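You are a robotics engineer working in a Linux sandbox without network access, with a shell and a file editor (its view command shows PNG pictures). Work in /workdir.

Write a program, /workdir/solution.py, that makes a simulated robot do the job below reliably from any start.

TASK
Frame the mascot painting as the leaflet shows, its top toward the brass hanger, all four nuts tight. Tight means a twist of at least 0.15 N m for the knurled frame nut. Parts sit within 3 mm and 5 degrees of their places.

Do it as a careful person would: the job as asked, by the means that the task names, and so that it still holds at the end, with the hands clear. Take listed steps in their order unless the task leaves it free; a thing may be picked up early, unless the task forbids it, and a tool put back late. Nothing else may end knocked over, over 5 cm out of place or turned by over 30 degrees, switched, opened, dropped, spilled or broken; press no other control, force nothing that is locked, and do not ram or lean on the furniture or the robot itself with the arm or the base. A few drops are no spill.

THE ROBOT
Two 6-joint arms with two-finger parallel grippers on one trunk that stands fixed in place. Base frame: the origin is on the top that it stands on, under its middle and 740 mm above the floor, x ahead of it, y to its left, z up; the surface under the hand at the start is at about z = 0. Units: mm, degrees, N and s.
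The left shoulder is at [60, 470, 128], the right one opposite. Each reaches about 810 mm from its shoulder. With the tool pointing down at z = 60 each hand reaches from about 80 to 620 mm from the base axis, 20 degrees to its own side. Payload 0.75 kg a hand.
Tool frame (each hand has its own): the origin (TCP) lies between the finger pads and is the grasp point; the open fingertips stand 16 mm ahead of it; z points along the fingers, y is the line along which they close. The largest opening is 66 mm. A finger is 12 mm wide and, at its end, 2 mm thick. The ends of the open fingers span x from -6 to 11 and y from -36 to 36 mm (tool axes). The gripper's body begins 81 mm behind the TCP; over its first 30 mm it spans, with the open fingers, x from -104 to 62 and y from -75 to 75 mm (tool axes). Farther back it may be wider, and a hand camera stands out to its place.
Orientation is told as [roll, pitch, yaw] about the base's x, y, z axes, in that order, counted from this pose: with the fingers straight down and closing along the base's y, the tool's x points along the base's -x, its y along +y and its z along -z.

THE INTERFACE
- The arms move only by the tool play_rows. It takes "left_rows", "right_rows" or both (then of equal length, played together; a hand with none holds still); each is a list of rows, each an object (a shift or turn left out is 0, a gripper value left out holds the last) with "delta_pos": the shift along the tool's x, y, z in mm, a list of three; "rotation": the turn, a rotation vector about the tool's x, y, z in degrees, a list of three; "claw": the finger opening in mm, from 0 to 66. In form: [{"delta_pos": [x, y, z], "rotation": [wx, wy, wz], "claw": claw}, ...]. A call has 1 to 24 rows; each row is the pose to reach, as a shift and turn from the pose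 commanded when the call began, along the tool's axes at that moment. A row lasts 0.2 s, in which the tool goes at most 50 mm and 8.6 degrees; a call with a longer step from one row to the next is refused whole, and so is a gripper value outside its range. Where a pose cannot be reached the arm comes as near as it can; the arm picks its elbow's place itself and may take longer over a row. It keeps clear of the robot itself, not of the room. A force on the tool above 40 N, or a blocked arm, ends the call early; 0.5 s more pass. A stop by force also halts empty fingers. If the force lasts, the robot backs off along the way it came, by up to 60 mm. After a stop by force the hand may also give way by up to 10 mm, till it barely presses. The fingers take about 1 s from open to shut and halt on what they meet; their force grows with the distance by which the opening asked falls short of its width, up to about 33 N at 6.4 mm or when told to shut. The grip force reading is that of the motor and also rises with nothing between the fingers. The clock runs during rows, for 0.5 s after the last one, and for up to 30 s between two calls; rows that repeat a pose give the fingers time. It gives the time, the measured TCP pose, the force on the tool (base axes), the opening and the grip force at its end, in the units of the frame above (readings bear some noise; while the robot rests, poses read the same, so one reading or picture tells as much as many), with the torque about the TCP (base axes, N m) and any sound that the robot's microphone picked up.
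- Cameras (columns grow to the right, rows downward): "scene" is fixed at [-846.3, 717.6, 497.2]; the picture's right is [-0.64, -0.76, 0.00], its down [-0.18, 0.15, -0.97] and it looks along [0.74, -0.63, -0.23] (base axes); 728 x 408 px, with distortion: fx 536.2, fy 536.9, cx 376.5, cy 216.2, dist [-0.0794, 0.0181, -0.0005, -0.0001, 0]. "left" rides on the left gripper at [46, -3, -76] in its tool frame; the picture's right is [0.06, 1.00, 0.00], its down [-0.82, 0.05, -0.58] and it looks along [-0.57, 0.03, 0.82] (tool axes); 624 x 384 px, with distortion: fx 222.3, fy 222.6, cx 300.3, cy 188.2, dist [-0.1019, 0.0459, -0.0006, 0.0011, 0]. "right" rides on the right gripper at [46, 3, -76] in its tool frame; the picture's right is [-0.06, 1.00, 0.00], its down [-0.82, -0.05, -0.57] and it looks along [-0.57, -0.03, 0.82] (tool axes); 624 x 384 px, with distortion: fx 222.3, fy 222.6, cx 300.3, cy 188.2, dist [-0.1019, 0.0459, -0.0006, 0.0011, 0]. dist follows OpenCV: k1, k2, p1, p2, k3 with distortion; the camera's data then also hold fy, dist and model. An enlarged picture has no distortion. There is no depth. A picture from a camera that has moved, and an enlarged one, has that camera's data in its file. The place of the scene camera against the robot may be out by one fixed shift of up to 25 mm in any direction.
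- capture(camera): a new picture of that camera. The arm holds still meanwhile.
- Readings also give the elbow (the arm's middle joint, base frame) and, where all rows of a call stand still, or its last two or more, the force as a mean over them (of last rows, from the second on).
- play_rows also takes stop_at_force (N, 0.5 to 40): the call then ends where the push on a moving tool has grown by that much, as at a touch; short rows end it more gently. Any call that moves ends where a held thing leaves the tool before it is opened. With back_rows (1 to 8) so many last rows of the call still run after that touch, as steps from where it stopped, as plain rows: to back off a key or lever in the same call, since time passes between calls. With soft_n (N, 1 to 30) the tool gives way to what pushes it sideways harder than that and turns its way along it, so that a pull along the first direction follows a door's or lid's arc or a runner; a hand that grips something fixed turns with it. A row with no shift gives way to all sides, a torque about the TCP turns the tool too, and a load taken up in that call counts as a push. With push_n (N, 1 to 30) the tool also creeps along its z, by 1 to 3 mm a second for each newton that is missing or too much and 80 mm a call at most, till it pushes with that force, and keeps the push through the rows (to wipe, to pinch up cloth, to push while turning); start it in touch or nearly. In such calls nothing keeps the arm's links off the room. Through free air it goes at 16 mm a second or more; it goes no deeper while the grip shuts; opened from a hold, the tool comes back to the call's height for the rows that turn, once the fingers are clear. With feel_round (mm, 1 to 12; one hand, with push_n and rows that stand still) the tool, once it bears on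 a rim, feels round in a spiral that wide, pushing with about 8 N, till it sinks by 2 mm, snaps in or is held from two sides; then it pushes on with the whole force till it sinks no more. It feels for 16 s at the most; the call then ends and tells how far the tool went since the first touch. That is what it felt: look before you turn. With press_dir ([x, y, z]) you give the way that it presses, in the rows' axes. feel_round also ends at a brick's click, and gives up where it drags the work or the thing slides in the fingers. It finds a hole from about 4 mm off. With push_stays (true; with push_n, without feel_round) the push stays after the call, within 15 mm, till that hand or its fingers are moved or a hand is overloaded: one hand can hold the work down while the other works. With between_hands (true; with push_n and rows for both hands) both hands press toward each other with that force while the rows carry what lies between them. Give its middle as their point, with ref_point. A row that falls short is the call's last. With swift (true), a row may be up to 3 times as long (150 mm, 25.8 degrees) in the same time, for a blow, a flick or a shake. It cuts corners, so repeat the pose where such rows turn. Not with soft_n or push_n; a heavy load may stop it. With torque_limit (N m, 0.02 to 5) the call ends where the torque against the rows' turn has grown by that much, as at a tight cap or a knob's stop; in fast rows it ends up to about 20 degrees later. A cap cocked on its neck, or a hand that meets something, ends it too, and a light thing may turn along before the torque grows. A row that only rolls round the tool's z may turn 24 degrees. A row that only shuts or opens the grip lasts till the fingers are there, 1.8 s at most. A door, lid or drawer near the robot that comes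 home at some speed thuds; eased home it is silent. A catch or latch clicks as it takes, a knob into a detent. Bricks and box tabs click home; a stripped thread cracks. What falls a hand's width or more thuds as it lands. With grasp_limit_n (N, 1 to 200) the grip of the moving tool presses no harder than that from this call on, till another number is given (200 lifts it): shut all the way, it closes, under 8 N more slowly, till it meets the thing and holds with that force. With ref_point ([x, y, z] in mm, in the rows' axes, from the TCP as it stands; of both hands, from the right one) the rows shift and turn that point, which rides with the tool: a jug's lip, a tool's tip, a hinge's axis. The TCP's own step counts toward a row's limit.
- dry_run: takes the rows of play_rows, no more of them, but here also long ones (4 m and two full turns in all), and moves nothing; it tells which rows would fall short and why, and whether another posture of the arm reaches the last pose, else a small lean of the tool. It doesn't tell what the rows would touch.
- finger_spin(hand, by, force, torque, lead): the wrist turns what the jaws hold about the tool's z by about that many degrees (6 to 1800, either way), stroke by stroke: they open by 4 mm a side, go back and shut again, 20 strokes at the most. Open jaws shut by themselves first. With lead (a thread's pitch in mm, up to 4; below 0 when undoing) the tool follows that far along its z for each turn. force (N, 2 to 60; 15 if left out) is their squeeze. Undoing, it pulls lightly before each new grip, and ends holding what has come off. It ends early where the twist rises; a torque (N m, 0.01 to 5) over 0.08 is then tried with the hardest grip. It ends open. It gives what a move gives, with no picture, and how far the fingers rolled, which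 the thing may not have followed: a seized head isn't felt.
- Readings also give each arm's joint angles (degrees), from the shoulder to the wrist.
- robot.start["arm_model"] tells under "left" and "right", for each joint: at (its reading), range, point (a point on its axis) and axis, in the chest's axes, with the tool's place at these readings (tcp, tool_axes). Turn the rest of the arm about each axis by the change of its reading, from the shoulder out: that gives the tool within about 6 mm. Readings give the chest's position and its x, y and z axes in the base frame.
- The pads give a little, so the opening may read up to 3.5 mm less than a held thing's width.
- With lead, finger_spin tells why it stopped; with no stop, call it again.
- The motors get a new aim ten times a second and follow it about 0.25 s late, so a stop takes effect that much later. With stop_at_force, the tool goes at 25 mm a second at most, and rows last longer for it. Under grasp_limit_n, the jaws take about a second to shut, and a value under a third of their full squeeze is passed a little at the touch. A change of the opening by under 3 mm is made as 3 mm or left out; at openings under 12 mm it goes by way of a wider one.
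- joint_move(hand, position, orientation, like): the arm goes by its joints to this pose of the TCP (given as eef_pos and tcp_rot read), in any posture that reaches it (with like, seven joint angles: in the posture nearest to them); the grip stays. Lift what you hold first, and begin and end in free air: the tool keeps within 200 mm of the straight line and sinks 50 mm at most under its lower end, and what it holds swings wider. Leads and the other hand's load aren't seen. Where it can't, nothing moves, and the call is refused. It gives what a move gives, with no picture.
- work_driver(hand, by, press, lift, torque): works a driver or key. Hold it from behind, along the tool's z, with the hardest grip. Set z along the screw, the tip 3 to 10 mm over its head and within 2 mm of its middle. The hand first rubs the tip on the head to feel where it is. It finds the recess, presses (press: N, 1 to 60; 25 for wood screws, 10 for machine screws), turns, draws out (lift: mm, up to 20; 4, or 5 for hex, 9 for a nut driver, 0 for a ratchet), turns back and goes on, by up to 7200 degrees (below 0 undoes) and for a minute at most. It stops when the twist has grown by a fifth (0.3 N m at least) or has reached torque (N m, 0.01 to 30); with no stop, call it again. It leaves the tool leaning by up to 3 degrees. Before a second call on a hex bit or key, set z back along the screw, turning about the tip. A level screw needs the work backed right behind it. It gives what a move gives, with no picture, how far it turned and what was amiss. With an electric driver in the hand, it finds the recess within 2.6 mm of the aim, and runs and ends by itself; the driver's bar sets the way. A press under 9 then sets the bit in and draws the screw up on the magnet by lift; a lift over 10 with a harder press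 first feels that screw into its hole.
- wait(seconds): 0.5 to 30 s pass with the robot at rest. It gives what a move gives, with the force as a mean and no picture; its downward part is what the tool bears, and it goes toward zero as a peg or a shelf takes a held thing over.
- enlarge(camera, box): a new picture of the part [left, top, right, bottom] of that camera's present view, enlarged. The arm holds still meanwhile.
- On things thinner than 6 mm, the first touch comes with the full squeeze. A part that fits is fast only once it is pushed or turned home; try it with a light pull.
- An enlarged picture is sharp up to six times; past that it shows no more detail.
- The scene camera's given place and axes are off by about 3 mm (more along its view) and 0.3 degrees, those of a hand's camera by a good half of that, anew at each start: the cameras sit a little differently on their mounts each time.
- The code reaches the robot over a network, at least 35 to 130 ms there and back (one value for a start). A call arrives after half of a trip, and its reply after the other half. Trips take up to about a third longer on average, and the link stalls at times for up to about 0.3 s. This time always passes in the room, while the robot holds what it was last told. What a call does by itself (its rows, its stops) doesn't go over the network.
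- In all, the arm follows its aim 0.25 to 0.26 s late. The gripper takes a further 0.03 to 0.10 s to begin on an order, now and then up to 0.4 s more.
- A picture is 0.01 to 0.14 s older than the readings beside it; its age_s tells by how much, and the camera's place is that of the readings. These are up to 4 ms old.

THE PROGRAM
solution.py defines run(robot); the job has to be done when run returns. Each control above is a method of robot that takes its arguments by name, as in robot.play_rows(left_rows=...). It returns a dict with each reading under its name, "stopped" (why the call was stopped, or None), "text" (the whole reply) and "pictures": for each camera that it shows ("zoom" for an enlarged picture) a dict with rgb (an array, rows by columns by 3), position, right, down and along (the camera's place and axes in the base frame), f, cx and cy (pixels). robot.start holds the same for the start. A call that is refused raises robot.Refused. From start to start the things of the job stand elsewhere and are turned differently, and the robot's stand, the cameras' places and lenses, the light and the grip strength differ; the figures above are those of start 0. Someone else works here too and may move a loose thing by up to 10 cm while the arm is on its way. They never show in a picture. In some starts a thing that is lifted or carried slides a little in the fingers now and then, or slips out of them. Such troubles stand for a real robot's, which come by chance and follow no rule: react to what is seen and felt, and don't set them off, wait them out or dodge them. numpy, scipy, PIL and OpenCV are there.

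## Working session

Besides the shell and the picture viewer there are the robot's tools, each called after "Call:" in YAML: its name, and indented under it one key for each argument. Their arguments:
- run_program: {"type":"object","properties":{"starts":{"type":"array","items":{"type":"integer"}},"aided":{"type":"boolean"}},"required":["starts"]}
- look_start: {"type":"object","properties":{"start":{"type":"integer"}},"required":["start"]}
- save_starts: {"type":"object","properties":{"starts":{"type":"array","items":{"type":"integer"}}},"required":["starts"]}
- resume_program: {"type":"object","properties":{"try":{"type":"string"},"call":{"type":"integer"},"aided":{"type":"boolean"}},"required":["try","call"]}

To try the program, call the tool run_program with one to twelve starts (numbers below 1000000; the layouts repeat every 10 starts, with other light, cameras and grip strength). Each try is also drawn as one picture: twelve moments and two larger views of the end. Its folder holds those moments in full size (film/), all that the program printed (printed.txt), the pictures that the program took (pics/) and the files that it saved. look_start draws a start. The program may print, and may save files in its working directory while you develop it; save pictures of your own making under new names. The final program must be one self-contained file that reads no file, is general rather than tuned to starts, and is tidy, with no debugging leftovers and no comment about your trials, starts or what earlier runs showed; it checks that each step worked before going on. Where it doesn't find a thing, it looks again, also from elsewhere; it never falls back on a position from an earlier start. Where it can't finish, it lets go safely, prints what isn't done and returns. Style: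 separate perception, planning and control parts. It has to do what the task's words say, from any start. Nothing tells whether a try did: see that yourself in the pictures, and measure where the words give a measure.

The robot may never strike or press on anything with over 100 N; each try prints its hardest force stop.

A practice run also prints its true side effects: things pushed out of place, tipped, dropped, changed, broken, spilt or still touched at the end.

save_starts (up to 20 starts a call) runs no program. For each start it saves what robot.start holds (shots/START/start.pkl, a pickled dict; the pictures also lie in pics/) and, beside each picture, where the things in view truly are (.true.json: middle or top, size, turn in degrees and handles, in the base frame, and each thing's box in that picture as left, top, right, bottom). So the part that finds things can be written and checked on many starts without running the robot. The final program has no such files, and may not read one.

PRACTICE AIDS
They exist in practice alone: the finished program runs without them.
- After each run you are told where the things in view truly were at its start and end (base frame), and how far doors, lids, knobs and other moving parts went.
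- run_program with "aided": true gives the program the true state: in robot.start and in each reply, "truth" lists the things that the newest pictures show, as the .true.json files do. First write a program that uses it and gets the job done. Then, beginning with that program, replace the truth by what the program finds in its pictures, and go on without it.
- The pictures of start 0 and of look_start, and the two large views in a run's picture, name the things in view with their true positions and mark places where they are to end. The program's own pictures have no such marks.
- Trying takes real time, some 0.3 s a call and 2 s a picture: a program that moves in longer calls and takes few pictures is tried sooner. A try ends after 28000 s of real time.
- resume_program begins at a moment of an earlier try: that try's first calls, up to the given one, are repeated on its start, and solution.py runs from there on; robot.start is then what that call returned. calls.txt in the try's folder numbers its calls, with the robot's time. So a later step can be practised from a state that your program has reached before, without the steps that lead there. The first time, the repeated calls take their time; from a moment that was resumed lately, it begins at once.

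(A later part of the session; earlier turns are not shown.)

```bash
cd /workdir && wc -l src/*.py && cat build.py && cat dev/harness.py && cat dev/xa.py dev/xb.py && cat summ.sh o.sh && ls runs | tail -8
```

```text
   134 src/a_geometry.py
   105 src/b_kinematics.py
    69 src/c_parts.py
   346 src/d_vision.py
   420 src/e_find.py
   326 src/f_plan.py
   239 src/g_control.py
   632 src/i_job.py
  2271 total
import sys,glob,base64,zlib,pickle
src=''.join(open(f).read() for f in sorted(glob.glob('/workdir/src/[a-z]_*.py'))).rstrip()+'\n'
if len(sys.argv)>1:
    st=''
    if len(sys.argv)>2:
        d=open(sys.argv[2],'rb').read(); st=base64.b64encode(zlib.compress(d)).decode(); print('resume at call',pickle.loads(d)[0])
    src+='\nSTATE=%r\n'%st+open('/workdir/dev/harness.py').read()+open('/workdir/dev/%s.py'%sys.argv[1]).read()
compile(src,'solution.py','exec'); open('/workdir/solution.py','w').write(src); print(src.count('\n'),'lines')

import pickle, base64, zlib, traceback, os, time
np.set_printoptions(suppress=True,linewidth=220,precision=2)
OUT=open('out.txt','w')
def print(*a,**k): OUT.write(' '.join(str(x) for x in a)+'\n'); OUT.flush()
class Recorder:
    def __init__(s,robot,count=0):
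        s._r=robot; s.start=robot.start; s.Refused=robot.Refused; s.log=[]; s.count=count; s.truth={}; s.time=robot.start.get('time_s',0); s.last=robot.start
    def __getstate__(s): return {}
    def __setstate__(s,d): pass
    def __getattr__(s,name):
        if name.startswith('_'): raise AttributeError(name)
        def f(**kw):
            try: r=getattr(s._r,name)(**kw)
            except s.Refused as e:
                s.count+=REFUSED_COUNTS; s.log.append((name,kw,str(e))); print('REFUSED',name,str(e)[:200]); raise
            s.count+=1
            k=dict(r); k['pictures']={c:{a:b for a,b in p.items() if a!='rgb'} for c,p in r.get('pictures',{}).items()}
            s.log.append((name,kw,k)); s.time=r.get('time_s',s.time); s.last=r
            if r.get('truth'): s.truth=r['truth']
            return r
        return f
REFUSED_COUNTS=1
VIEWS=[]
_view_of=Arm.view_of
def view_of(self,picture):
    v=_view_of(self,picture); VIEWS.append(dict(side=self.side,camera=v.camera.copy(),joints=v.joints,hue=v.hue,mount=self.model.mount(),opening=self.opening,call=self.robot.count,meta={a:b for a,b in picture.items() if a!='rgb'})); v.number=len(VIEWS)-1; return v
Arm.view_of=view_of
def checkpoint(job,name):
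    pickle.dump((job.robot.count,state_of(job)),open('ck_%s.pkl'%name,'wb')); print('CHECKPOINT',name,'call',job.robot.count,'t',job.robot.time,'views',len(VIEWS))
def state_of(job):
    import io
    class P(pickle.Pickler):
        def persistent_id(s,o):
            if isinstance(o,Recorder): return 'robot'
            if isinstance(o,Plate): return 'plate:'+o.name
            if isinstance(o,type) and globals().get(o.__name__) is o and o.__module__==Arm.__module__: return 'class:'+o.__name__
    b=io.BytesIO(); P(b).dump(job); return b.getvalue()
def load_state(data,robot):
    import io
    class U(pickle.Unpickler):
        def persistent_load(s,i):
            if i=='robot': return robot
            if i.startswith('plate:'): return [p for p in (PANEL,)+LAYERS if p.name==i[6:]][0]
            return globals()[i[6:]]
    return U(io.BytesIO(data)).load()
def trace(*a): print(*[np.round(x,2) if isinstance(x,float) else x for x in a])
def show(A,tag=''):
    print(tag,A.side[0],'t%.0f'%A.robot.time,'p',A.tool[:3,3].round(1),'dp',(A.tool-A.goal)[:3,3].round(1),'dq',A.joints-A.goal_joints,'F',A.force,'M',A.torque,'w',A.opening)
def truth(job,name):
    return [(t['centre'],t['yaw'],t['tilt'],t['foot_top_z']) for t in job.robot.truth if name in t['name']]
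def run(robot):
    rec=Recorder(robot)
    try:
        if STATE:
            rec.count,data=pickle.loads(zlib.decompress(base64.b64decode(STATE))); job=load_state(data,rec); [job.__dict__.setdefault(k,v) for k,v in dict(tight=[],tried_grips=[],setbacks=0,riser=job.panel).items()]
        else: job=Job(rec)
        for a in (job.left,job.right): a.__dict__.setdefault('way_back',[])
        experiment(job)
    except Exception: print(traceback.format_exc())
    finally:
        pickle.dump((rec.start,rec.log,VIEWS),open('log.pkl','wb')); print('END t',rec.time,'calls',rec.count,'views',len(VIEWS),'cpu %.0f'%time.process_time())
def experiment(job):
    job.do(); print("DONE")
def experiment(job):
    job.assemble(); print("DONE")
for d in $(ls -d runs/$1*); do echo "${d#runs/}: $(grep -a 'CHECKPOINT' $d/out.txt | tail -1 | cut -d' ' -f2) $(grep -a 'Failure\|Error\|Refused\|DONE\|^END' $d/out.txt | grep -av '^ ' | cut -c1-110 | tr '\n' ' ')"; grep -a '^RETRY' $d/out.txt | sed 's/stopped in row [0-9]* (\w* hand): //' | cut -c7-125 | uniq -c; done
d=$(ls -d runs/${1:-[0-9]}* | tail -1); echo $d; grep -av "${X:-^nut\|^at nut\|^locate\|^dab\|^stroke}" $d/out.txt | tr -s ' ' | sed 's/\.0\b//g' | cut -c1-${W:-150} | tail -${N:-40}
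050_start121
050_start128
051_start128
052_start121
053_start121
054_start117
055_start121
056_start117
```

```bash
cd /workdir && cat src/i_job.py
```

```text
# ======================================================================================
# Control: the job
# ======================================================================================

SEAT_TORQUE, PROOF_TORQUE, PROOF_STEP = 0.1, 0.21, 2.5


class Job:
    """The steps of the job. Each begins by looking, and raises Failure where a check shows that it hasn't worked."""

    def __init__(self, robot):
        self.robot = robot
        self.left, self.right = Arm(robot, "left"), Arm(robot, "right")
        self.left.partner, self.right.partner = self.right, self.left
        self.panel = self.riser = self.stand = self.mount_hues = None
        self.slots = dict(zip((PAINTING, PANE, MOUNT), SLOTS))
        self.laid, self.tight, self.tried_grips = [], [], []
        self.setbacks = 0

    def do(self):
        for arm in (self.left, self.right):
            arm.take_over()
        self.persist(self.calibrate_arms)
        checkpoint(self, "cal")
        self.assemble()

    def assemble(self):
        for part in SHEETS[len(self.laid):]:
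            self.persist(self.clear_lane)
            self.persist(self.fetch_sheet, part)
            self.persist(self.thread_sheet, part, tries=4, keep_hold=True)
            self.release_sheet(part)
            checkpoint(self, part.name)
        if FRAME not in self.laid:
            self.persist(self.lay_frame)
            checkpoint(self, "framed")
        # Crosswise, beginning where the mast leaves the least room.
        nearest = np.linalg.norm(carry(self.panel, STUD_TOPS), axis=1).argmin()
        for corner in (nearest + np.array([0, 2, 1, 3]))[len(self.tight):] % 4:
            self.persist(self.fasten, corner, tries=8)
            self.persist(self.centre_panel, 10 if len(self.tight) < 4 else 2)
            checkpoint(self, "tight%d" % len(self.tight))

    def persist(self, step, *arguments, tries=5, keep_hold=False):
        for self.setbacks in range(tries):
            try:
                return step(*arguments)
            except Failure as failure:
                trace("RETRY", step.__name__, failure)
                if self.setbacks == tries - 1:
                    raise
                if not keep_hold:
                    self.stand_clear()

    def stand_clear(self):
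        for arm in (self.left, self.right):
            for _ in range(3):
                with suppress(Failure):
                    arm.let_go()
                    arm.park()
                    break

    # ---- what is where ----------------------------------------------------------------

    @property
    def stack_level(self):
        return PANEL_TOP + sum(part.thickness for part in self.laid)

    @property
    def uppermost(self):
        return [part for part in [PANEL] + self.laid if part.colour][-1]

    def room(self, nuts=(), views=None, panel=None):
        room = Room(FreeTable(views) if views else None)
        room.add_panel(self.panel if panel is None else panel, self.riser, self.stack_level)
        room.add_nuts(nuts)
        return room

    def look_past_panel(self, arm):
        return without_panel(arm.look(), self.panel, self.riser, self.stack_level)

    def over_panel(self, frame):
        """A pose given from the point of the table under the panel's middle."""
        return levelled(self.panel, 0) @ frame

    def find_panel(self):
        for arm in (self.left, self.right):
            arm.model.errors = 0 * arm.model.errors
            arm.park()
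            arm.hue = table_hue(arm.look())
        self.panel = search_flat([self.right.look()], "panel", PANEL_MIDDLE, HALF)[1]
        self.right.move(down_pose(np.r_[self.panel[:2, 3] + [-30, -45 - 10 * self.setbacks], 240]))
        score, self.panel = search_flat([self.right.look()], "panel", PANEL_MIDDLE, HALF)
        trace("panel", score, self.panel[:2, 3], yaw_of(self.panel))
        require(score > 0.3, "the back panel is out of sight")

    def calibrate_arms(self):
        """Learns where the hands truly are, by looking at the bare panel from several sides."""
        self.find_panel()
        calibration = Calibration(self.panel)
        for arm, tools in ((self.right, RIGHT_SIGHTS), (self.left, LEFT_SIGHTS), (self.right, RIGHT_SIGHTS[1:2])):
            for tool in tools:
                arm.move(self.over_panel(tool))
                arm.play([arm.goal_joints])
                calibration.use(arm.model, arm.look())
                self.panel = calibration.panel
            arm.park()
            calibration.review()
        require(len(calibration.doubtful(6)) <= 2, "the views of the back panel disagree")
        self.panel = calibration.panel
        self.locate_panel(self.left)
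        self.left.park()
        self.riser = self.panel

    def locate_panel(self, arm, cover=None):
        """Finds the panel anew from high above, as it is loose and may have been moved. Gives the view of it.
        `cover` is the pose of a layer that is held above it."""
        side = 1 if arm is self.left else -1
        for offset in np.roll([[0, 120 * side, 245], [-40, 160 * side, 260], [60, 150 * side, 260]], -self.setbacks, 0):
            arm.travel(tool_pose(carry(self.panel, 20 * UP) + offset, -offset, -X_AXIS))
            score, rough = find_stack(without_layer(arm.look(), cover), self.panel, self.uppermost)
            if score < (0.3 if cover is None else 0.15):
                trace("LOST", score)
                continue
            view = without_layer(arm.zoom(carry(rough, box(HALF + 15, 0, 40))), cover)
            fit = fit_stack(view, rough, self.uppermost, 4, 2)
            trace("locate", view.number, score, fit.quality, step_between(self.panel, rough)[[0, 1, 5]], step_between(rough, fit.frame), fit.frame[:2, 3] + [14, 0], [t[:2] for t in truth(self, "back")])
            if fit.quality > 0.5:
                middle = carry(fit.frame, (self.stack_level - PANEL_MIDDLE) * UP)
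                self.panel = flat_pose(view.on_level(view.project(middle), self.stack_level) * [1, 1, 0] + PANEL_MIDDLE * UP, yaw_of(fit.frame))
                return view
        raise Failure("the back panel is out of sight")

    def survey(self):
        """Views of the table on the right, and the places of the nuts that still lie there."""
        views = []
        for x in (270, 10, 130):
            self.right.travel(down_pose([x, (-260, -200, -310)[self.setbacks % 3], 330]), claw=WIDE_OPEN)
            views.append(self.look_past_panel(self.right))
        return views, find_nuts(views)

    # ---- room for the hand ------------------------------------------------------------

    def clear_lane(self):
        """Moves aside what lies where the hand's rail will come down."""
        for _ in range(5):
            views, nuts = self.survey()
            frame, nuts = find_frame(views), nuts[:4]
            in_way = [nut for nut in nuts if in_lane(self.panel, nut + circle(NUT_RADIUS, 8))]
            if in_way:
                self.shift_nut(views, frame, nuts, in_way[0])
            elif frame is not None and in_lane(self.panel, carry(frame, FRAME_SHAPE)):
                self.shift_frame(views, frame, nuts, rail_lane(self.panel))
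            else:
                return
        raise Failure("there is no room for the hand beside the panel")

    def shift_nut(self, views, frame, nuts, nut):
        arm, room = self.right, self.room([other for other in nuts if other is not nut], views)
        if frame is not None:
            room.add_frame(frame, 0, FRAME.thickness)
        grip = self.grip_for(arm, room, pose(nut))
        require(grip is not None, "a nut that is in the way can't be reached")
        room.add_box(*rail_lane(self.panel))
        for place in free_places(room, np.zeros((1, 3)), nut, 40)[:200:4]:
            way = nut_approach(shifted(grip, place))
            if room.clearance(way, NUT_OPENING) > 8 and arm.can_reach(way, NUT_OPENING):
                self.pick_nut(arm, pose(nut), grip)
                arm.way_back = way
                return arm.let_go()
        raise Failure("there is no free place for a nut that is in the way")

    def shift_frame(self, views, frame, nuts, lane=None):
        """Slides the lying frame to a better place nearby."""
        arm = self.right
        for grip, goal in islice(frame_shifts(arm.model, self.room(nuts, views), frame, lane), 60):
            if all(arm.can_reach(frame_approach(place @ grip), FRAME_OPENING) for place in (frame, goal)):
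                trace("shift frame", frame[:2, 3], yaw_of(frame), grip[:2, 3], goal[:2, 3], yaw_of(goal))
                self.take_frame(frame, grip)
                arm.move(shifted(arm.goal, 9 * UP), shifted(goal @ grip, 9 * UP), shifted(goal @ grip, 2 * UP), pace=8)
                arm.grip(FRAME_OPENING)
                return arm.withdraw()
        raise Failure("there is no free place for the frame")

    def slide_panel(self, goal):
        """The right hand slides the whole stack on its riser while the left camera watches."""
        arm, grip = self.right, stack_grip(self.panel)
        arm.travel(backed(grip, 100), claw=FRAME_OPENING)
        arm.move(backed(grip, 25))
        arm.centre(FINGERTIPS, 1.0)
        self.grip_bar(grip)
        for _ in range(8):
            self.locate_panel(self.left)
            if drift_between(self.panel, goal) < 1.3:
                break
            trace("slide panel", step_between(self.panel, goal)[[0, 1, 5]])
            arm.move(self.panel @ step(0.85 * step_between(self.panel, goal)) @ inverse(self.panel) @ arm.goal, pace=3)
        arm.grip(FRAME_OPENING)
        arm.withdraw()

    def centre_panel(self, within):
        """Slides the stack back to where the panel stood at first, as the work on the nuts makes it creep."""
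        for _ in range(3):
            self.locate_panel(self.left)
            if drift_between(self.panel, self.riser) < within:
                break
            self.slide_panel(self.riser)
        self.left.park()
        require(drift_between(self.panel, self.riser) < within + 5, "the stack won't go back to its place")

    # ---- the sheets -------------------------------------------------------------------

    def find_stand(self):
        opaque = [slot for part, slot in self.slots.items() if part.colour]
        yaws = np.arange(-88, 90, 8) if not self.laid else yaw_of(self.stand) + np.arange(-40, 41, 8)
        self.left.travel(down_pose([(130, 60, 180)[self.setbacks % 3], 270, 330]), claw=WIDE_OPEN)
        score, stand = search_stand([self.look_past_panel(self.left)], opaque, (170, 260), 190, yaws)
        trace("stand", score, stand[:2, 3], yaw_of(stand))
        return stand

    def sight_sheet(self, part, near):
        """The pose of a sheet in the stand as the left camera sees it now."""
        view = self.left.look()
        stand = fit_stand(view, near, self.slots)
        trace("stand fit", view.number, stand.quality, step_between(near, stand.frame)[[0, 1, 5]])
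        require(stand.quality > 0.4, "the stand isn't where it was")
        self.stand = stand.frame
        sheet = self.stand @ in_slot(self.slots[part] + 2)
        if part.colour is None:
            return sheet
        fit = fit_standing_sheet(view, part, sheet)
        trace("sheet fit", fit.quality, step_between(sheet, fit.frame))
        require(fit.quality > 0.5, f"the {part.name} isn't in its slot")
        return fit.frame

    def fetch_sheet(self, part):
        """The left hand draws a sheet out of the stand by its top edge, and hands it to the right one."""
        arm, stand = self.left, self.find_stand()
        arm.travel(stand @ down_pose([-50, self.slots[part] * 0.8, 250]))
        sheet = self.sight_sheet(part, stand)
        arm.move(backed(sheet @ TOP_GRIP, 42))
        arm.settle(2.5)
        change = step_between(sheet, self.sight_sheet(part, self.stand))
        require(np.linalg.norm(change * [0, 0.5, 1, 2, 0, 0]) < 6, "the stand has been moved")
        grip = sheet @ pose(change[2] * UP) @ TOP_GRIP
        arm.move(grip, pace=8, claw=30)
        show(arm, "at sheet")
        require(arm.grip(0) > part.thickness / 3, f"the fingers missed the {part.name}")
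        arm.move(backed(grip, 30), pace=4)
        arm.way_back = [backed(grip, height) for height in (225, 40, 2)]
        arm.move(arm.way_back[0], pace=25)
        show(arm, "lifted")
        self.hand_over(part)

    def hand_over(self, part):
        """The right hand takes the sheet by a short edge, so that it can lay it level."""
        left, right = self.left, self.right
        giving, taking = MEETING @ TOP_GRIP, MEETING @ SIDE_GRIP
        left.move(giving, pace=25)
        left.settle(3)
        right.travel(backed(taking, 65), claw=40)
        right.settle(3)
        right.move(taking, pace=12)
        require(right.grip(0) > part.thickness / 3, f"the right hand missed the {part.name}")
        show(right, "taken")
        trace("meeting", [t for t in truth(self, part.name)])
        left.grip(30)
        right.way_back = [over_studs(self.panel, part, gap, 0) @ SIDE_GRIP for gap in (110, 2)]
        del self.slots[part]
        left.move(backed(giving, 75), pace=20)

    def thread_sheet(self, part):
        left, right = self.left, self.right
        left.move(self.over_panel(down_pose([10, 250, 340], -90)), claw=WIDE_OPEN)
        require(right.opening > part.thickness / 3, f"the {part.name} has slipped out of the hand")
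        right.move(shifted(beside_studs(self.panel, part), [0, 20, 110]) @ SIDE_GRIP, pace=30)
        if self.setbacks:
            self.locate_panel(left, right.tool @ inverse(SIDE_GRIP))
        right.move(shifted(beside_studs(self.panel, part), 15 * UP) @ SIDE_GRIP, pace=30)
        left.move(self.over_panel(PANE_WATCH if part is PANE else WATCH))
        self.thread_on(part, inverse(SIDE_GRIP))

    def release_sheet(self, part):
        """Lets the sheet slide down the studs, and draws the lower finger out from under it."""
        right = self.right
        right.grip(13)
        tips = carry(right.goal, FINGERTIPS)
        tilted = swung(right.goal, tips, -6 * self.panel[:3, 0])
        right.move(tilted, shifted(swung(tilted, tips, 12 * UP), self.panel[:3, :3] @ [0, -42, 5]), pace=6)
        right.move(self.over_panel(tool_pose([0, -150, 170], [0, 1, -0.2], -X_AXIS)),
                   self.over_panel(tool_pose([30, -190, 230], [0, 1, -0.9], -X_AXIS)))
        right.park()
        self.check_seat(part)

    # ---- onto the studs ---------------------------------------------------------------

    def sight_layer(self, part, guess, reach=8, swing=4):
        view = self.left.zoom(carry(guess, rectangle(HALF + reach)))
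        fit = fit_layer(view, part, guess, reach, swing)
        trace("layer", view.number, fit.quality, step_between(guess, fit.frame), stud_misses(self.panel, part, fit.frame)[[0, 2]].round(1).tolist())
        require(fit.quality > 0.45, f"the {part.name} isn't where it should be")
        return fit.frame

    def sight_studs(self, layer):
< truncated lines 305-343 >
        if opaque is MOUNT:
            before, self.mount_hues = self.mount_hues, border_hues(self.left.zoom(carry(found, rectangle(HALF))), found)
            trace("hues", before, self.mount_hues)
            seated = seated and (part is MOUNT or (before - self.mount_hues).min() > 0.03)
        trace("seat", part.name, carry(inverse(seat) @ found, HOLES)[:, 2], truth(self, part.name if part is not FRAME else "red"))
        require(seated, f"the {part.name} hasn't gone down on the studs")
        self.laid.append(part)
        self.left.park()

    # ---- the frame --------------------------------------------------------------------

    def grip_bar(self, grip):
        self.right.move(grip, pace=8)
        show(self.right, "at frame")
        require(abs(self.right.grip(0) - FRAME_BAR) < 4.5, "the fingers missed the frame")

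    def take_frame(self, frame, grip):
        """The right hand shuts on a bar of the lying frame; `grip` is the tool's pose in the frame."""
        arm = self.right
        arm.travel(backed(frame @ grip, 130), claw=FRAME_OPENING)
        frame = self.sight_frame(frame)
        arm.move(backed(frame @ grip, 40), pace=28)
        arm.centre(FINGERTIPS, 1.5)
        self.grip_bar(self.sight_frame(frame) @ grip)

    def sight_frame(self, guess):
        view = self.look_past_panel(self.right)
        fit = fit_frame([view], guess)
        trace("frame", view.number, fit.quality, step_between(guess, fit.frame))
        require(fit.quality > 0.5, "the frame isn't where it was")
        return levelled(fit.frame, fit.frame[2, 3])

    def ready_frame(self):
        """The pose of the lying frame, once it lies where it can be lifted."""
        arm = self.right
        for _ in range(4):
            views, nuts = self.survey()
            frame = find_frame(views)
            require(frame is not None, "the frame is out of sight")
            if can_lift(arm.model, self.room(nuts[:4]), frame, 0) and arm.can_reach(frame_approach(frame @ FRAME_GRIP), FRAME_OPENING):
                return frame
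            self.shift_frame(views, frame, nuts[:4])
        raise Failure("the frame lies where it can't be lifted")

    def lay_frame(self):
        left, right = self.left, self.right
        self.take_frame(self.ready_frame(), FRAME_GRIP)
        self.locate_panel(left)
        left.travel(self.over_panel(down_pose([0, 85, 230], -90)))
        grip, waiting = right.goal, shifted(beside_studs(self.panel, FRAME), 25 * UP) @ FRAME_GRIP
        right.move(shifted(grip, 20 * UP), pace=6)
        right.way_back = frame_approach(shifted(grip, UP))
        right.move(shifted(grip, (waiting - grip)[2, 3] * UP), waiting, pace=18)
        held = self.thread_on(FRAME, inverse(FRAME_GRIP))
        right.move(shifted(seat_of(self.panel, FRAME), 3 * UP) @ inverse(held), pace=2)
        show(right, "frame down")
        right.grip(FRAME_OPENING)
        right.withdraw()
        right.park()
        self.check_seat(FRAME)

    # ---- the nuts ---------------------------------------------------------------------

    def sight_nut(self, arm, guess, reach, rise=1.0):
        """The middle of a nut as this arm's camera sees it; `guess` is about its pose."""
        view = arm.zoom(around(guess[:3, 3], reach + 20))
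        middle = find_nut_again(view, guess, reach, rise)
        trace("nut", view.number, guess[:3, 3], middle)
        require(middle is not None, "the nut isn't where it should be")
        return middle

    def inspect(self, spot):
        """The pose of the nut that the right camera sees near a spot on the ground, or None."""
        return find_resting_nut(self.right.zoom(around(spot + NUT_HEIGHT / 2 * UP, 30)), spot, 10)

    def nut_in_hand(self, arm):
        """The pose in the tool's frame of a nut that sits squarely between the pads."""
        guess = arm.tool @ inverse(nut_grip(0, 0))
        view = arm.zoom(around(guess[:3, 3], 25))
        fit = fit_nut(view, guess, 0, 3, 1)
        held = arm.model.mount() @ inverse(view.camera) @ fit.frame
        trace("in hand", view.number, fit.quality, held[:3, 3], held[:3, 2])
        require(fit.quality > 0.65, "the nut sits askew in the fingers")
        return held

    def grip_for(self, arm, room, nut):
        """A grip on a nut that the arm can reach and hasn't tried yet, or None."""
        for spare in (6, 1):
            for grip in nut_grips(arm.model, room, nut):
                way = nut_approach(shifted(grip, nut[:3, 3]))
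                if all(np.abs(step_between(tried, way[-1])).max() > 8 for tried in self.tried_grips) and arm.can_reach(way, NUT_OPENING, spare):
                    return grip
        return None

    @staticmethod
    def grip_nut(arm):
        require(NUT_WIDTHS[0] < arm.grip(0) < NUT_WIDTHS[1], "the fingers missed the nut")

    def pick_nut(self, arm, nut, grip):
        way, seen = nut_approach(shifted(grip, nut[:3, 3])), nut[:3, 3]
        self.tried_grips.append(way[-1])
        trace("pick", arm.side, nut[:3, 3], nut[:3, 2], yaw_of(grip), angle_between(grip[:3, 2], -UP) * np.sign(grip[2, 0]), grip[2, 1])
        arm.travel(way[0], claw=NUT_OPENING)
        for stop, reach in ((2, 15), (3, 5)):
            arm.move(way[stop], pace=20)
            arm.centre(FINGERTIPS, reach / 4)
            seen = self.sight_nut(arm, pose(np.r_[seen[:2], nut[2, 3]], nut[:3, :3]), reach)
            way = nut_approach(shifted(grip, seen))
        arm.move(way[-1], pace=6)
        arm.centre(FINGERTIPS, 1.0, 3)
        show(arm, "at nut")
        self.grip_nut(arm)
        arm.way_back = way
        arm.move(way[2], way[0], pace=20)

    def rest_nut(self, arm, nut, grip):
        """Sets a nut down on the pane, where both hands have room to take it anew. Gives its pose in the panel's frame."""
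        for nut, tool in nut_rests(arm.model, carry(self.panel, NUT_REST), nut, grip):
            trace("rest", arm.side, nut[:3, 2], tool[:3, 2])
            arm.travel(shifted(tool, 90 * UP))
            arm.move(shifted(tool, 16 * UP), pace=20)
            arm.move(tool, pace=3)
            arm.grip(NUT_OPENING + 4)
            arm.move(shifted(tool, 110 * UP), pace=20)
            return inverse(self.panel) @ nut
        raise Failure("the pane is out of reach")

    def nut_from_table(self):
        """The place of a nut on the table and the right hand's grip for it. Slides the stack aside if that is in the way."""
        arm, nuts, cornered = self.right, self.survey()[1], []
        for guess in nuts:
            others = [other for other in nuts[:4 - len(self.tight)] if other is not guess]
            arm.travel(down_pose([np.clip(guess[0] - 30, 10, 270), arm.goal[1, 3], 330]))
            nut = self.inspect(guess * [1, 1, 0])
            if nut is not None:
                grip = self.grip_for(arm, self.room(others), nut)
                if grip is not None:
                    return nut, grip
                cornered.append((nut, others))
        for nut, others in cornered:
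            for panel in stack_shifts(self.riser, nut[:3, 3]):
                grip = self.grip_for(arm, self.room(others, panel=panel), nut)
                if grip is not None:
                    self.slide_panel(shifted(panel, 3 * unit((panel - self.riser)[:3, 3])))
                    self.left.park()
                    return nut, self.grip_for(arm, self.room(others), nut)
        self.tried_grips = []
        raise Failure("a nut lies where the hand can't get at it" if cornered else "a nut is out of sight")

    def hand_for(self, arm, nut):
        """A hand and its grip for a nut on the stack: that of the given arm, unless only the other can reach or right it."""
        options = []
        for hand in (arm, arm.partner):
            hand.partner.park()
            grip = self.grip_for(hand, self.room(), nut)
            if grip is not None:
                if is_upright(nut) or righting(nut, grip).any():
                    return hand, grip
                options.append((hand, grip))
        return options[0] if options else (arm, None)

    def get_nut(self, arm, spots):
        """Gets a nut squarely into an arm's fingers: one that lies at one of these spots on the stack, else one from the table."""
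        nut = next((nut for nut in map(self.inspect, spots) if nut is not None), None)
        if nut is not None:
            hand, grip = self.hand_for(arm, nut)
        else:
            hand, (nut, grip) = self.right, self.nut_from_table()
        for _ in range(6):
            require(grip is not None, "a nut lies where the hand can't get at it")
            hand.partner.park()
            self.pick_nut(hand, nut, grip)
            shifted_aside = drift_between(self.panel, self.riser) > 15
            if hand is arm and is_upright(nut) and angle_between(grip[:3, 2], -UP) < 5 and not shifted_aside:
                return
            resting = self.rest_nut(hand, nut, grip)
            if shifted_aside:
                self.centre_panel(10)
            nut, self.tried_grips = self.panel @ resting, []
            hand, grip = self.hand_for(arm, nut)
        raise Failure("a nut can't be stood upright")

    def over_stud(self, arm, top, roll):
        """Goes to look at a stud from close by. Gives the upright tool's pose at the stud's top."""
        self.locate_panel(arm)
        stud = carry(self.panel, top)
        tool = pose(stud, arm.model.true_pose(arm.model.rolled(upright_posture(arm.model, stud + 40 * UP), roll))[:3, :3])
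        arm.travel(backed(tool, 90))
        arm.move(tool @ STUD_SIGHT, pace=15)
        return tool

    def start_nut(self, arm, top, first, last):
        """Sets the nut that an arm holds on a stud and gives it its first turn. Gives the stud's top."""
        tool = self.over_stud(arm, top, first)
        for _ in range(3):
            view = arm.zoom(around(tool[:3, 3], 28))
            view.hide(carry(arm.tool, PADS + box((13, 13), 2, 20)))
            corner = fit_corner(view, pose(tool[:3, 3], self.panel[:3, :3]), top)
            stud, held = fit_stud(view, corner.frame, top), self.nut_in_hand(arm)
            trace("stud", view.number, corner.quality, stud.quality, stud.frame[:3, 3] - tool[:3, 3])
            require(is_bare(view, stud), "the stud isn't where it was")
            tool[:3, 3] = view.on_level(view.project(stud.frame[:3, 3]), STUD_TOP)
            if self.feel_for_stud(arm, tool, carry(held, -NUT_HEIGHT / 2 * UP)):
                arm.way_back = []
                arm.swing(held[:3, 3], min(last - first, 200), 6)
                return tool[:3, 3]
            arm.move(tool @ STUD_SIGHT, pace=15)
        raise Failure("the nut would not go on the stud")

    def feel_for_stud(self, arm, stud, mouth):
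        """Touches the stud's top with the nut's rim, then dabs about till the nut sinks deeper than that."""
        rim = None
        for offset in np.vstack([4.5 * Y_AXIS, np.zeros((2, 3)), circle(1.5, 6)[[0, 2, 4, 1, 3, 5]]]):
            arm.poise(stud @ pose(offset - mouth), mouth[None], 3.5, 1.0 if rim is None else 0.6)
            arm.lower(mouth, 7.5 if rim is None else 9.5)
            height = carry(arm.tool, mouth)[2]
            trace("dab", offset, carry(inverse(stud) @ arm.tool, mouth), arm.force)
            if rim is None:
                rim = height
                stud = shifted(stud, np.clip(rim - stud[2, 3], -2, 2) * UP)
            elif height < rim - 1.4:
                return True
            rim = max(rim, height)
            arm.lower(mouth, -11, pace=3)
        return False

    def screw_down(self, arm, axis, first, last):
        """Turns a nut down, stroke by stroke, till it stands on the frame and has borne the proof torque."""
        seated, tight, gap = False, False, 5.0
        for _ in range(50):
            end = arm.roll_angle - 4 * PROOF_STEP * seated
            arm.grip(NUT_OPENING)
            nut = self.sight_nut(arm, pose(np.r_[axis[:2], NUT_SEAT + gap]), 5, 2)
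            gap = nut[2] - NUT_SEAT
            trace("stroke", seated + tight, gap, round(end), arm.tool[:3, 3] - nut, [t[:2] for t in truth(self, "nut") if np.linalg.norm(t[0] - nut) < 20], [t[:2] for t in truth(self, "back")])
            if tight:
                return require(gap < 3, "a nut sticks on its stud")
            if np.linalg.norm((nut - axis)[:2]) > 1.5:
                axis = nut
            # Going back by whole sixths of a turn, the pads meet the knurl as they left it.
            start = end - 60 * ((end - first + 10) // 60)
            # Near its seat the nut needs the middle of the pads; before that, the last joint alone can spin it.
            near = seated or gap < 2 + (last - start) / 360
            arm.roll(start)
            arm.move(down_pose(np.r_[axis[:2], TURNING_LEVEL], yaw_of(arm.goal) + 180) @ pose(-PADS * near), pace=4)
            arm.centre(np.zeros(3), 1.2, 4)
            if seated:
                seated = tight = self.prove_tight(arm)
            else:
                self.grip_nut(arm)
                seated = (arm.swing(PADS, last - start, 6, torque_limit=SEAT_TORQUE) if near
                          else arm.roll(last, torque_limit=1.5 * SEAT_TORQUE))
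        raise Failure("a nut won't go down its stud")

    def prove_tight(self, arm):
        """Turns a seated nut on in small steps. True once it bears the proof torque on top of the wrist's own friction."""
        friction = np.mean([arm.twist(PADS, PROOF_STEP) for _ in range(4)][1:])
        self.grip_nut(arm)
        twists = [0.0]
        while len(twists) < (34 if max(twists) > 0.08 else 9):
            twists.append(arm.twist(PADS, PROOF_STEP) - friction)
            # Where the torque stays just short of the proof, the whole stack has begun to turn on its riser.
            if np.mean(twists[-2:]) > PROOF_TORQUE or np.mean(twists[-5:]) > 0.85 * PROOF_TORQUE:
                trace("proof", friction, np.array(twists[1:]))
                return True
        trace("NO PROOF", friction, np.array(twists[1:]))
        return False

    def fasten(self, corner):
        """Puts a nut on a stud, unless it has one, and tightens it with the arm that reaches it best."""
        top = STUD_TOPS[corner]
        mounted, spots = nuts_on_stack(self.locate_panel(self.right), self.panel)
        trace("on stack", mounted, spots, [t[0] for t in truth(self, "nut") if t[0][2] > 50])
        stud = carry(self.panel, top)
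        arm = self.right if reaches_well(self.right.model, stud + 90 * UP) else self.left
        first, last = roll_range(arm.model, upright_posture(arm.model, np.r_[stud[:2], TURNING_LEVEL]))
        if corner in mounted:
            arm.partner.park()
            stud = self.over_stud(arm, top, first)[:3, 3]
        else:
            self.get_nut(arm, spots)
            stud = self.start_nut(arm, top, first, last)
        self.screw_down(arm, stud, first, last)
        self.tight.append(corner)
        self.tried_grips = []
        arm.withdraw()
        arm.park()
```

```bash
cd /workdir && sed -n 300,348p src/i_job.py && python3 build.py xa && cp -r src src_057
```

```text
        trace("layer", view.number, fit.quality, step_between(guess, fit.frame), stud_misses(self.panel, part, fit.frame)[[0, 2]].round(1).tolist())
        require(fit.quality > 0.45, f"the {part.name} isn't where it should be")
        return fit.frame

    def sight_studs(self, layer):
        """Finds the panel anew, by the part of it that a layer above leaves in sight."""
        view = without_layer(self.left.zoom(carry(self.panel, box(HALF + 15, 0, 40))), layer, 3)
        stack = fit_stack(view, self.panel, self.uppermost)
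        close = without_layer(self.left.zoom(carry(stack.frame, HOLES[2:] * [1.3, 1, 1] + [0, 0, 30])), layer, 3)
        studs = fit_studs([close], stack.frame, self.stack_level)
        trace("stack", view.number, stack.quality, step_between(self.panel, stack.frame), "studs", studs.quality, step_between(stack.frame, studs.frame)[[0, 1, 5]])
        require(stack.quality > 0.45 and studs.quality > 0.4, "the back panel isn't where it was")
        self.panel = studs.frame

    def thread_on(self, part, held):
        """The right hand lowers a layer over the studs while the left camera watches.
        `held` is about where the layer is in the tool's frame; gives where it truly is."""
        arm = self.right
        for attempt in range(4):
            if attempt % 2 == 0:
                if attempt:
                    arm.move(beside_studs(self.panel, part) @ inverse(held), pace=10)
                held = inverse(arm.tool) @ self.sight_layer(part, arm.tool @ held, 25, 16)
                self.sight_studs(arm.tool @ held)
            for gap, within in ((12, 2.0), (5, 0.6)):
                arm.poise(over_studs(self.panel, part, 0, 1) @ inverse(held), carry(held, HOLES), gap, within)
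                held = inverse(arm.tool) @ self.sight_layer(part, arm.tool @ held)
            arm.lower(carry(held, HOLES[:2].mean(0)), gap + 6)
            for radius in (2.0, 3.0, 0):
                misses = stud_misses(self.panel, part, self.sight_layer(part, arm.tool @ held))
                show(arm, "low")
                if misses[2:, 2].mean() < -4 and misses[:2, 2].mean() < -2 and np.linalg.norm(misses[:, :2], axis=1).max() < 3.5:
                    return held
                if radius:
                    arm.stir(radius)
            arm.lower(held[:3, 3], -25)
        raise Failure(f"the {part.name} would not go over the studs")

    def check_seat(self, part):
        """An opaque layer must be seen low on the studs; the pane must be seen to tint the whole mount."""
        opaque = MOUNT if part is PANE else part
        seat = seat_of(self.panel, opaque)
        found = self.sight_layer(opaque, seat)
        seated = carry(inverse(seat) @ found, HOLES)[:, 2].max() < 6
        if opaque is MOUNT:
            before, self.mount_hues = self.mount_hues, border_hues(self.left.zoom(carry(found, rectangle(HALF))), found)
            trace("hues", before, self.mount_hues)
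            seated = seated and (part is MOUNT or (before - self.mount_hues).min() > 0.03)
        trace("seat", part.name, carry(inverse(seat) @ found, HOLES)[:, 2], truth(self, part.name if part is not FRAME else "red"))
2335 lines
```

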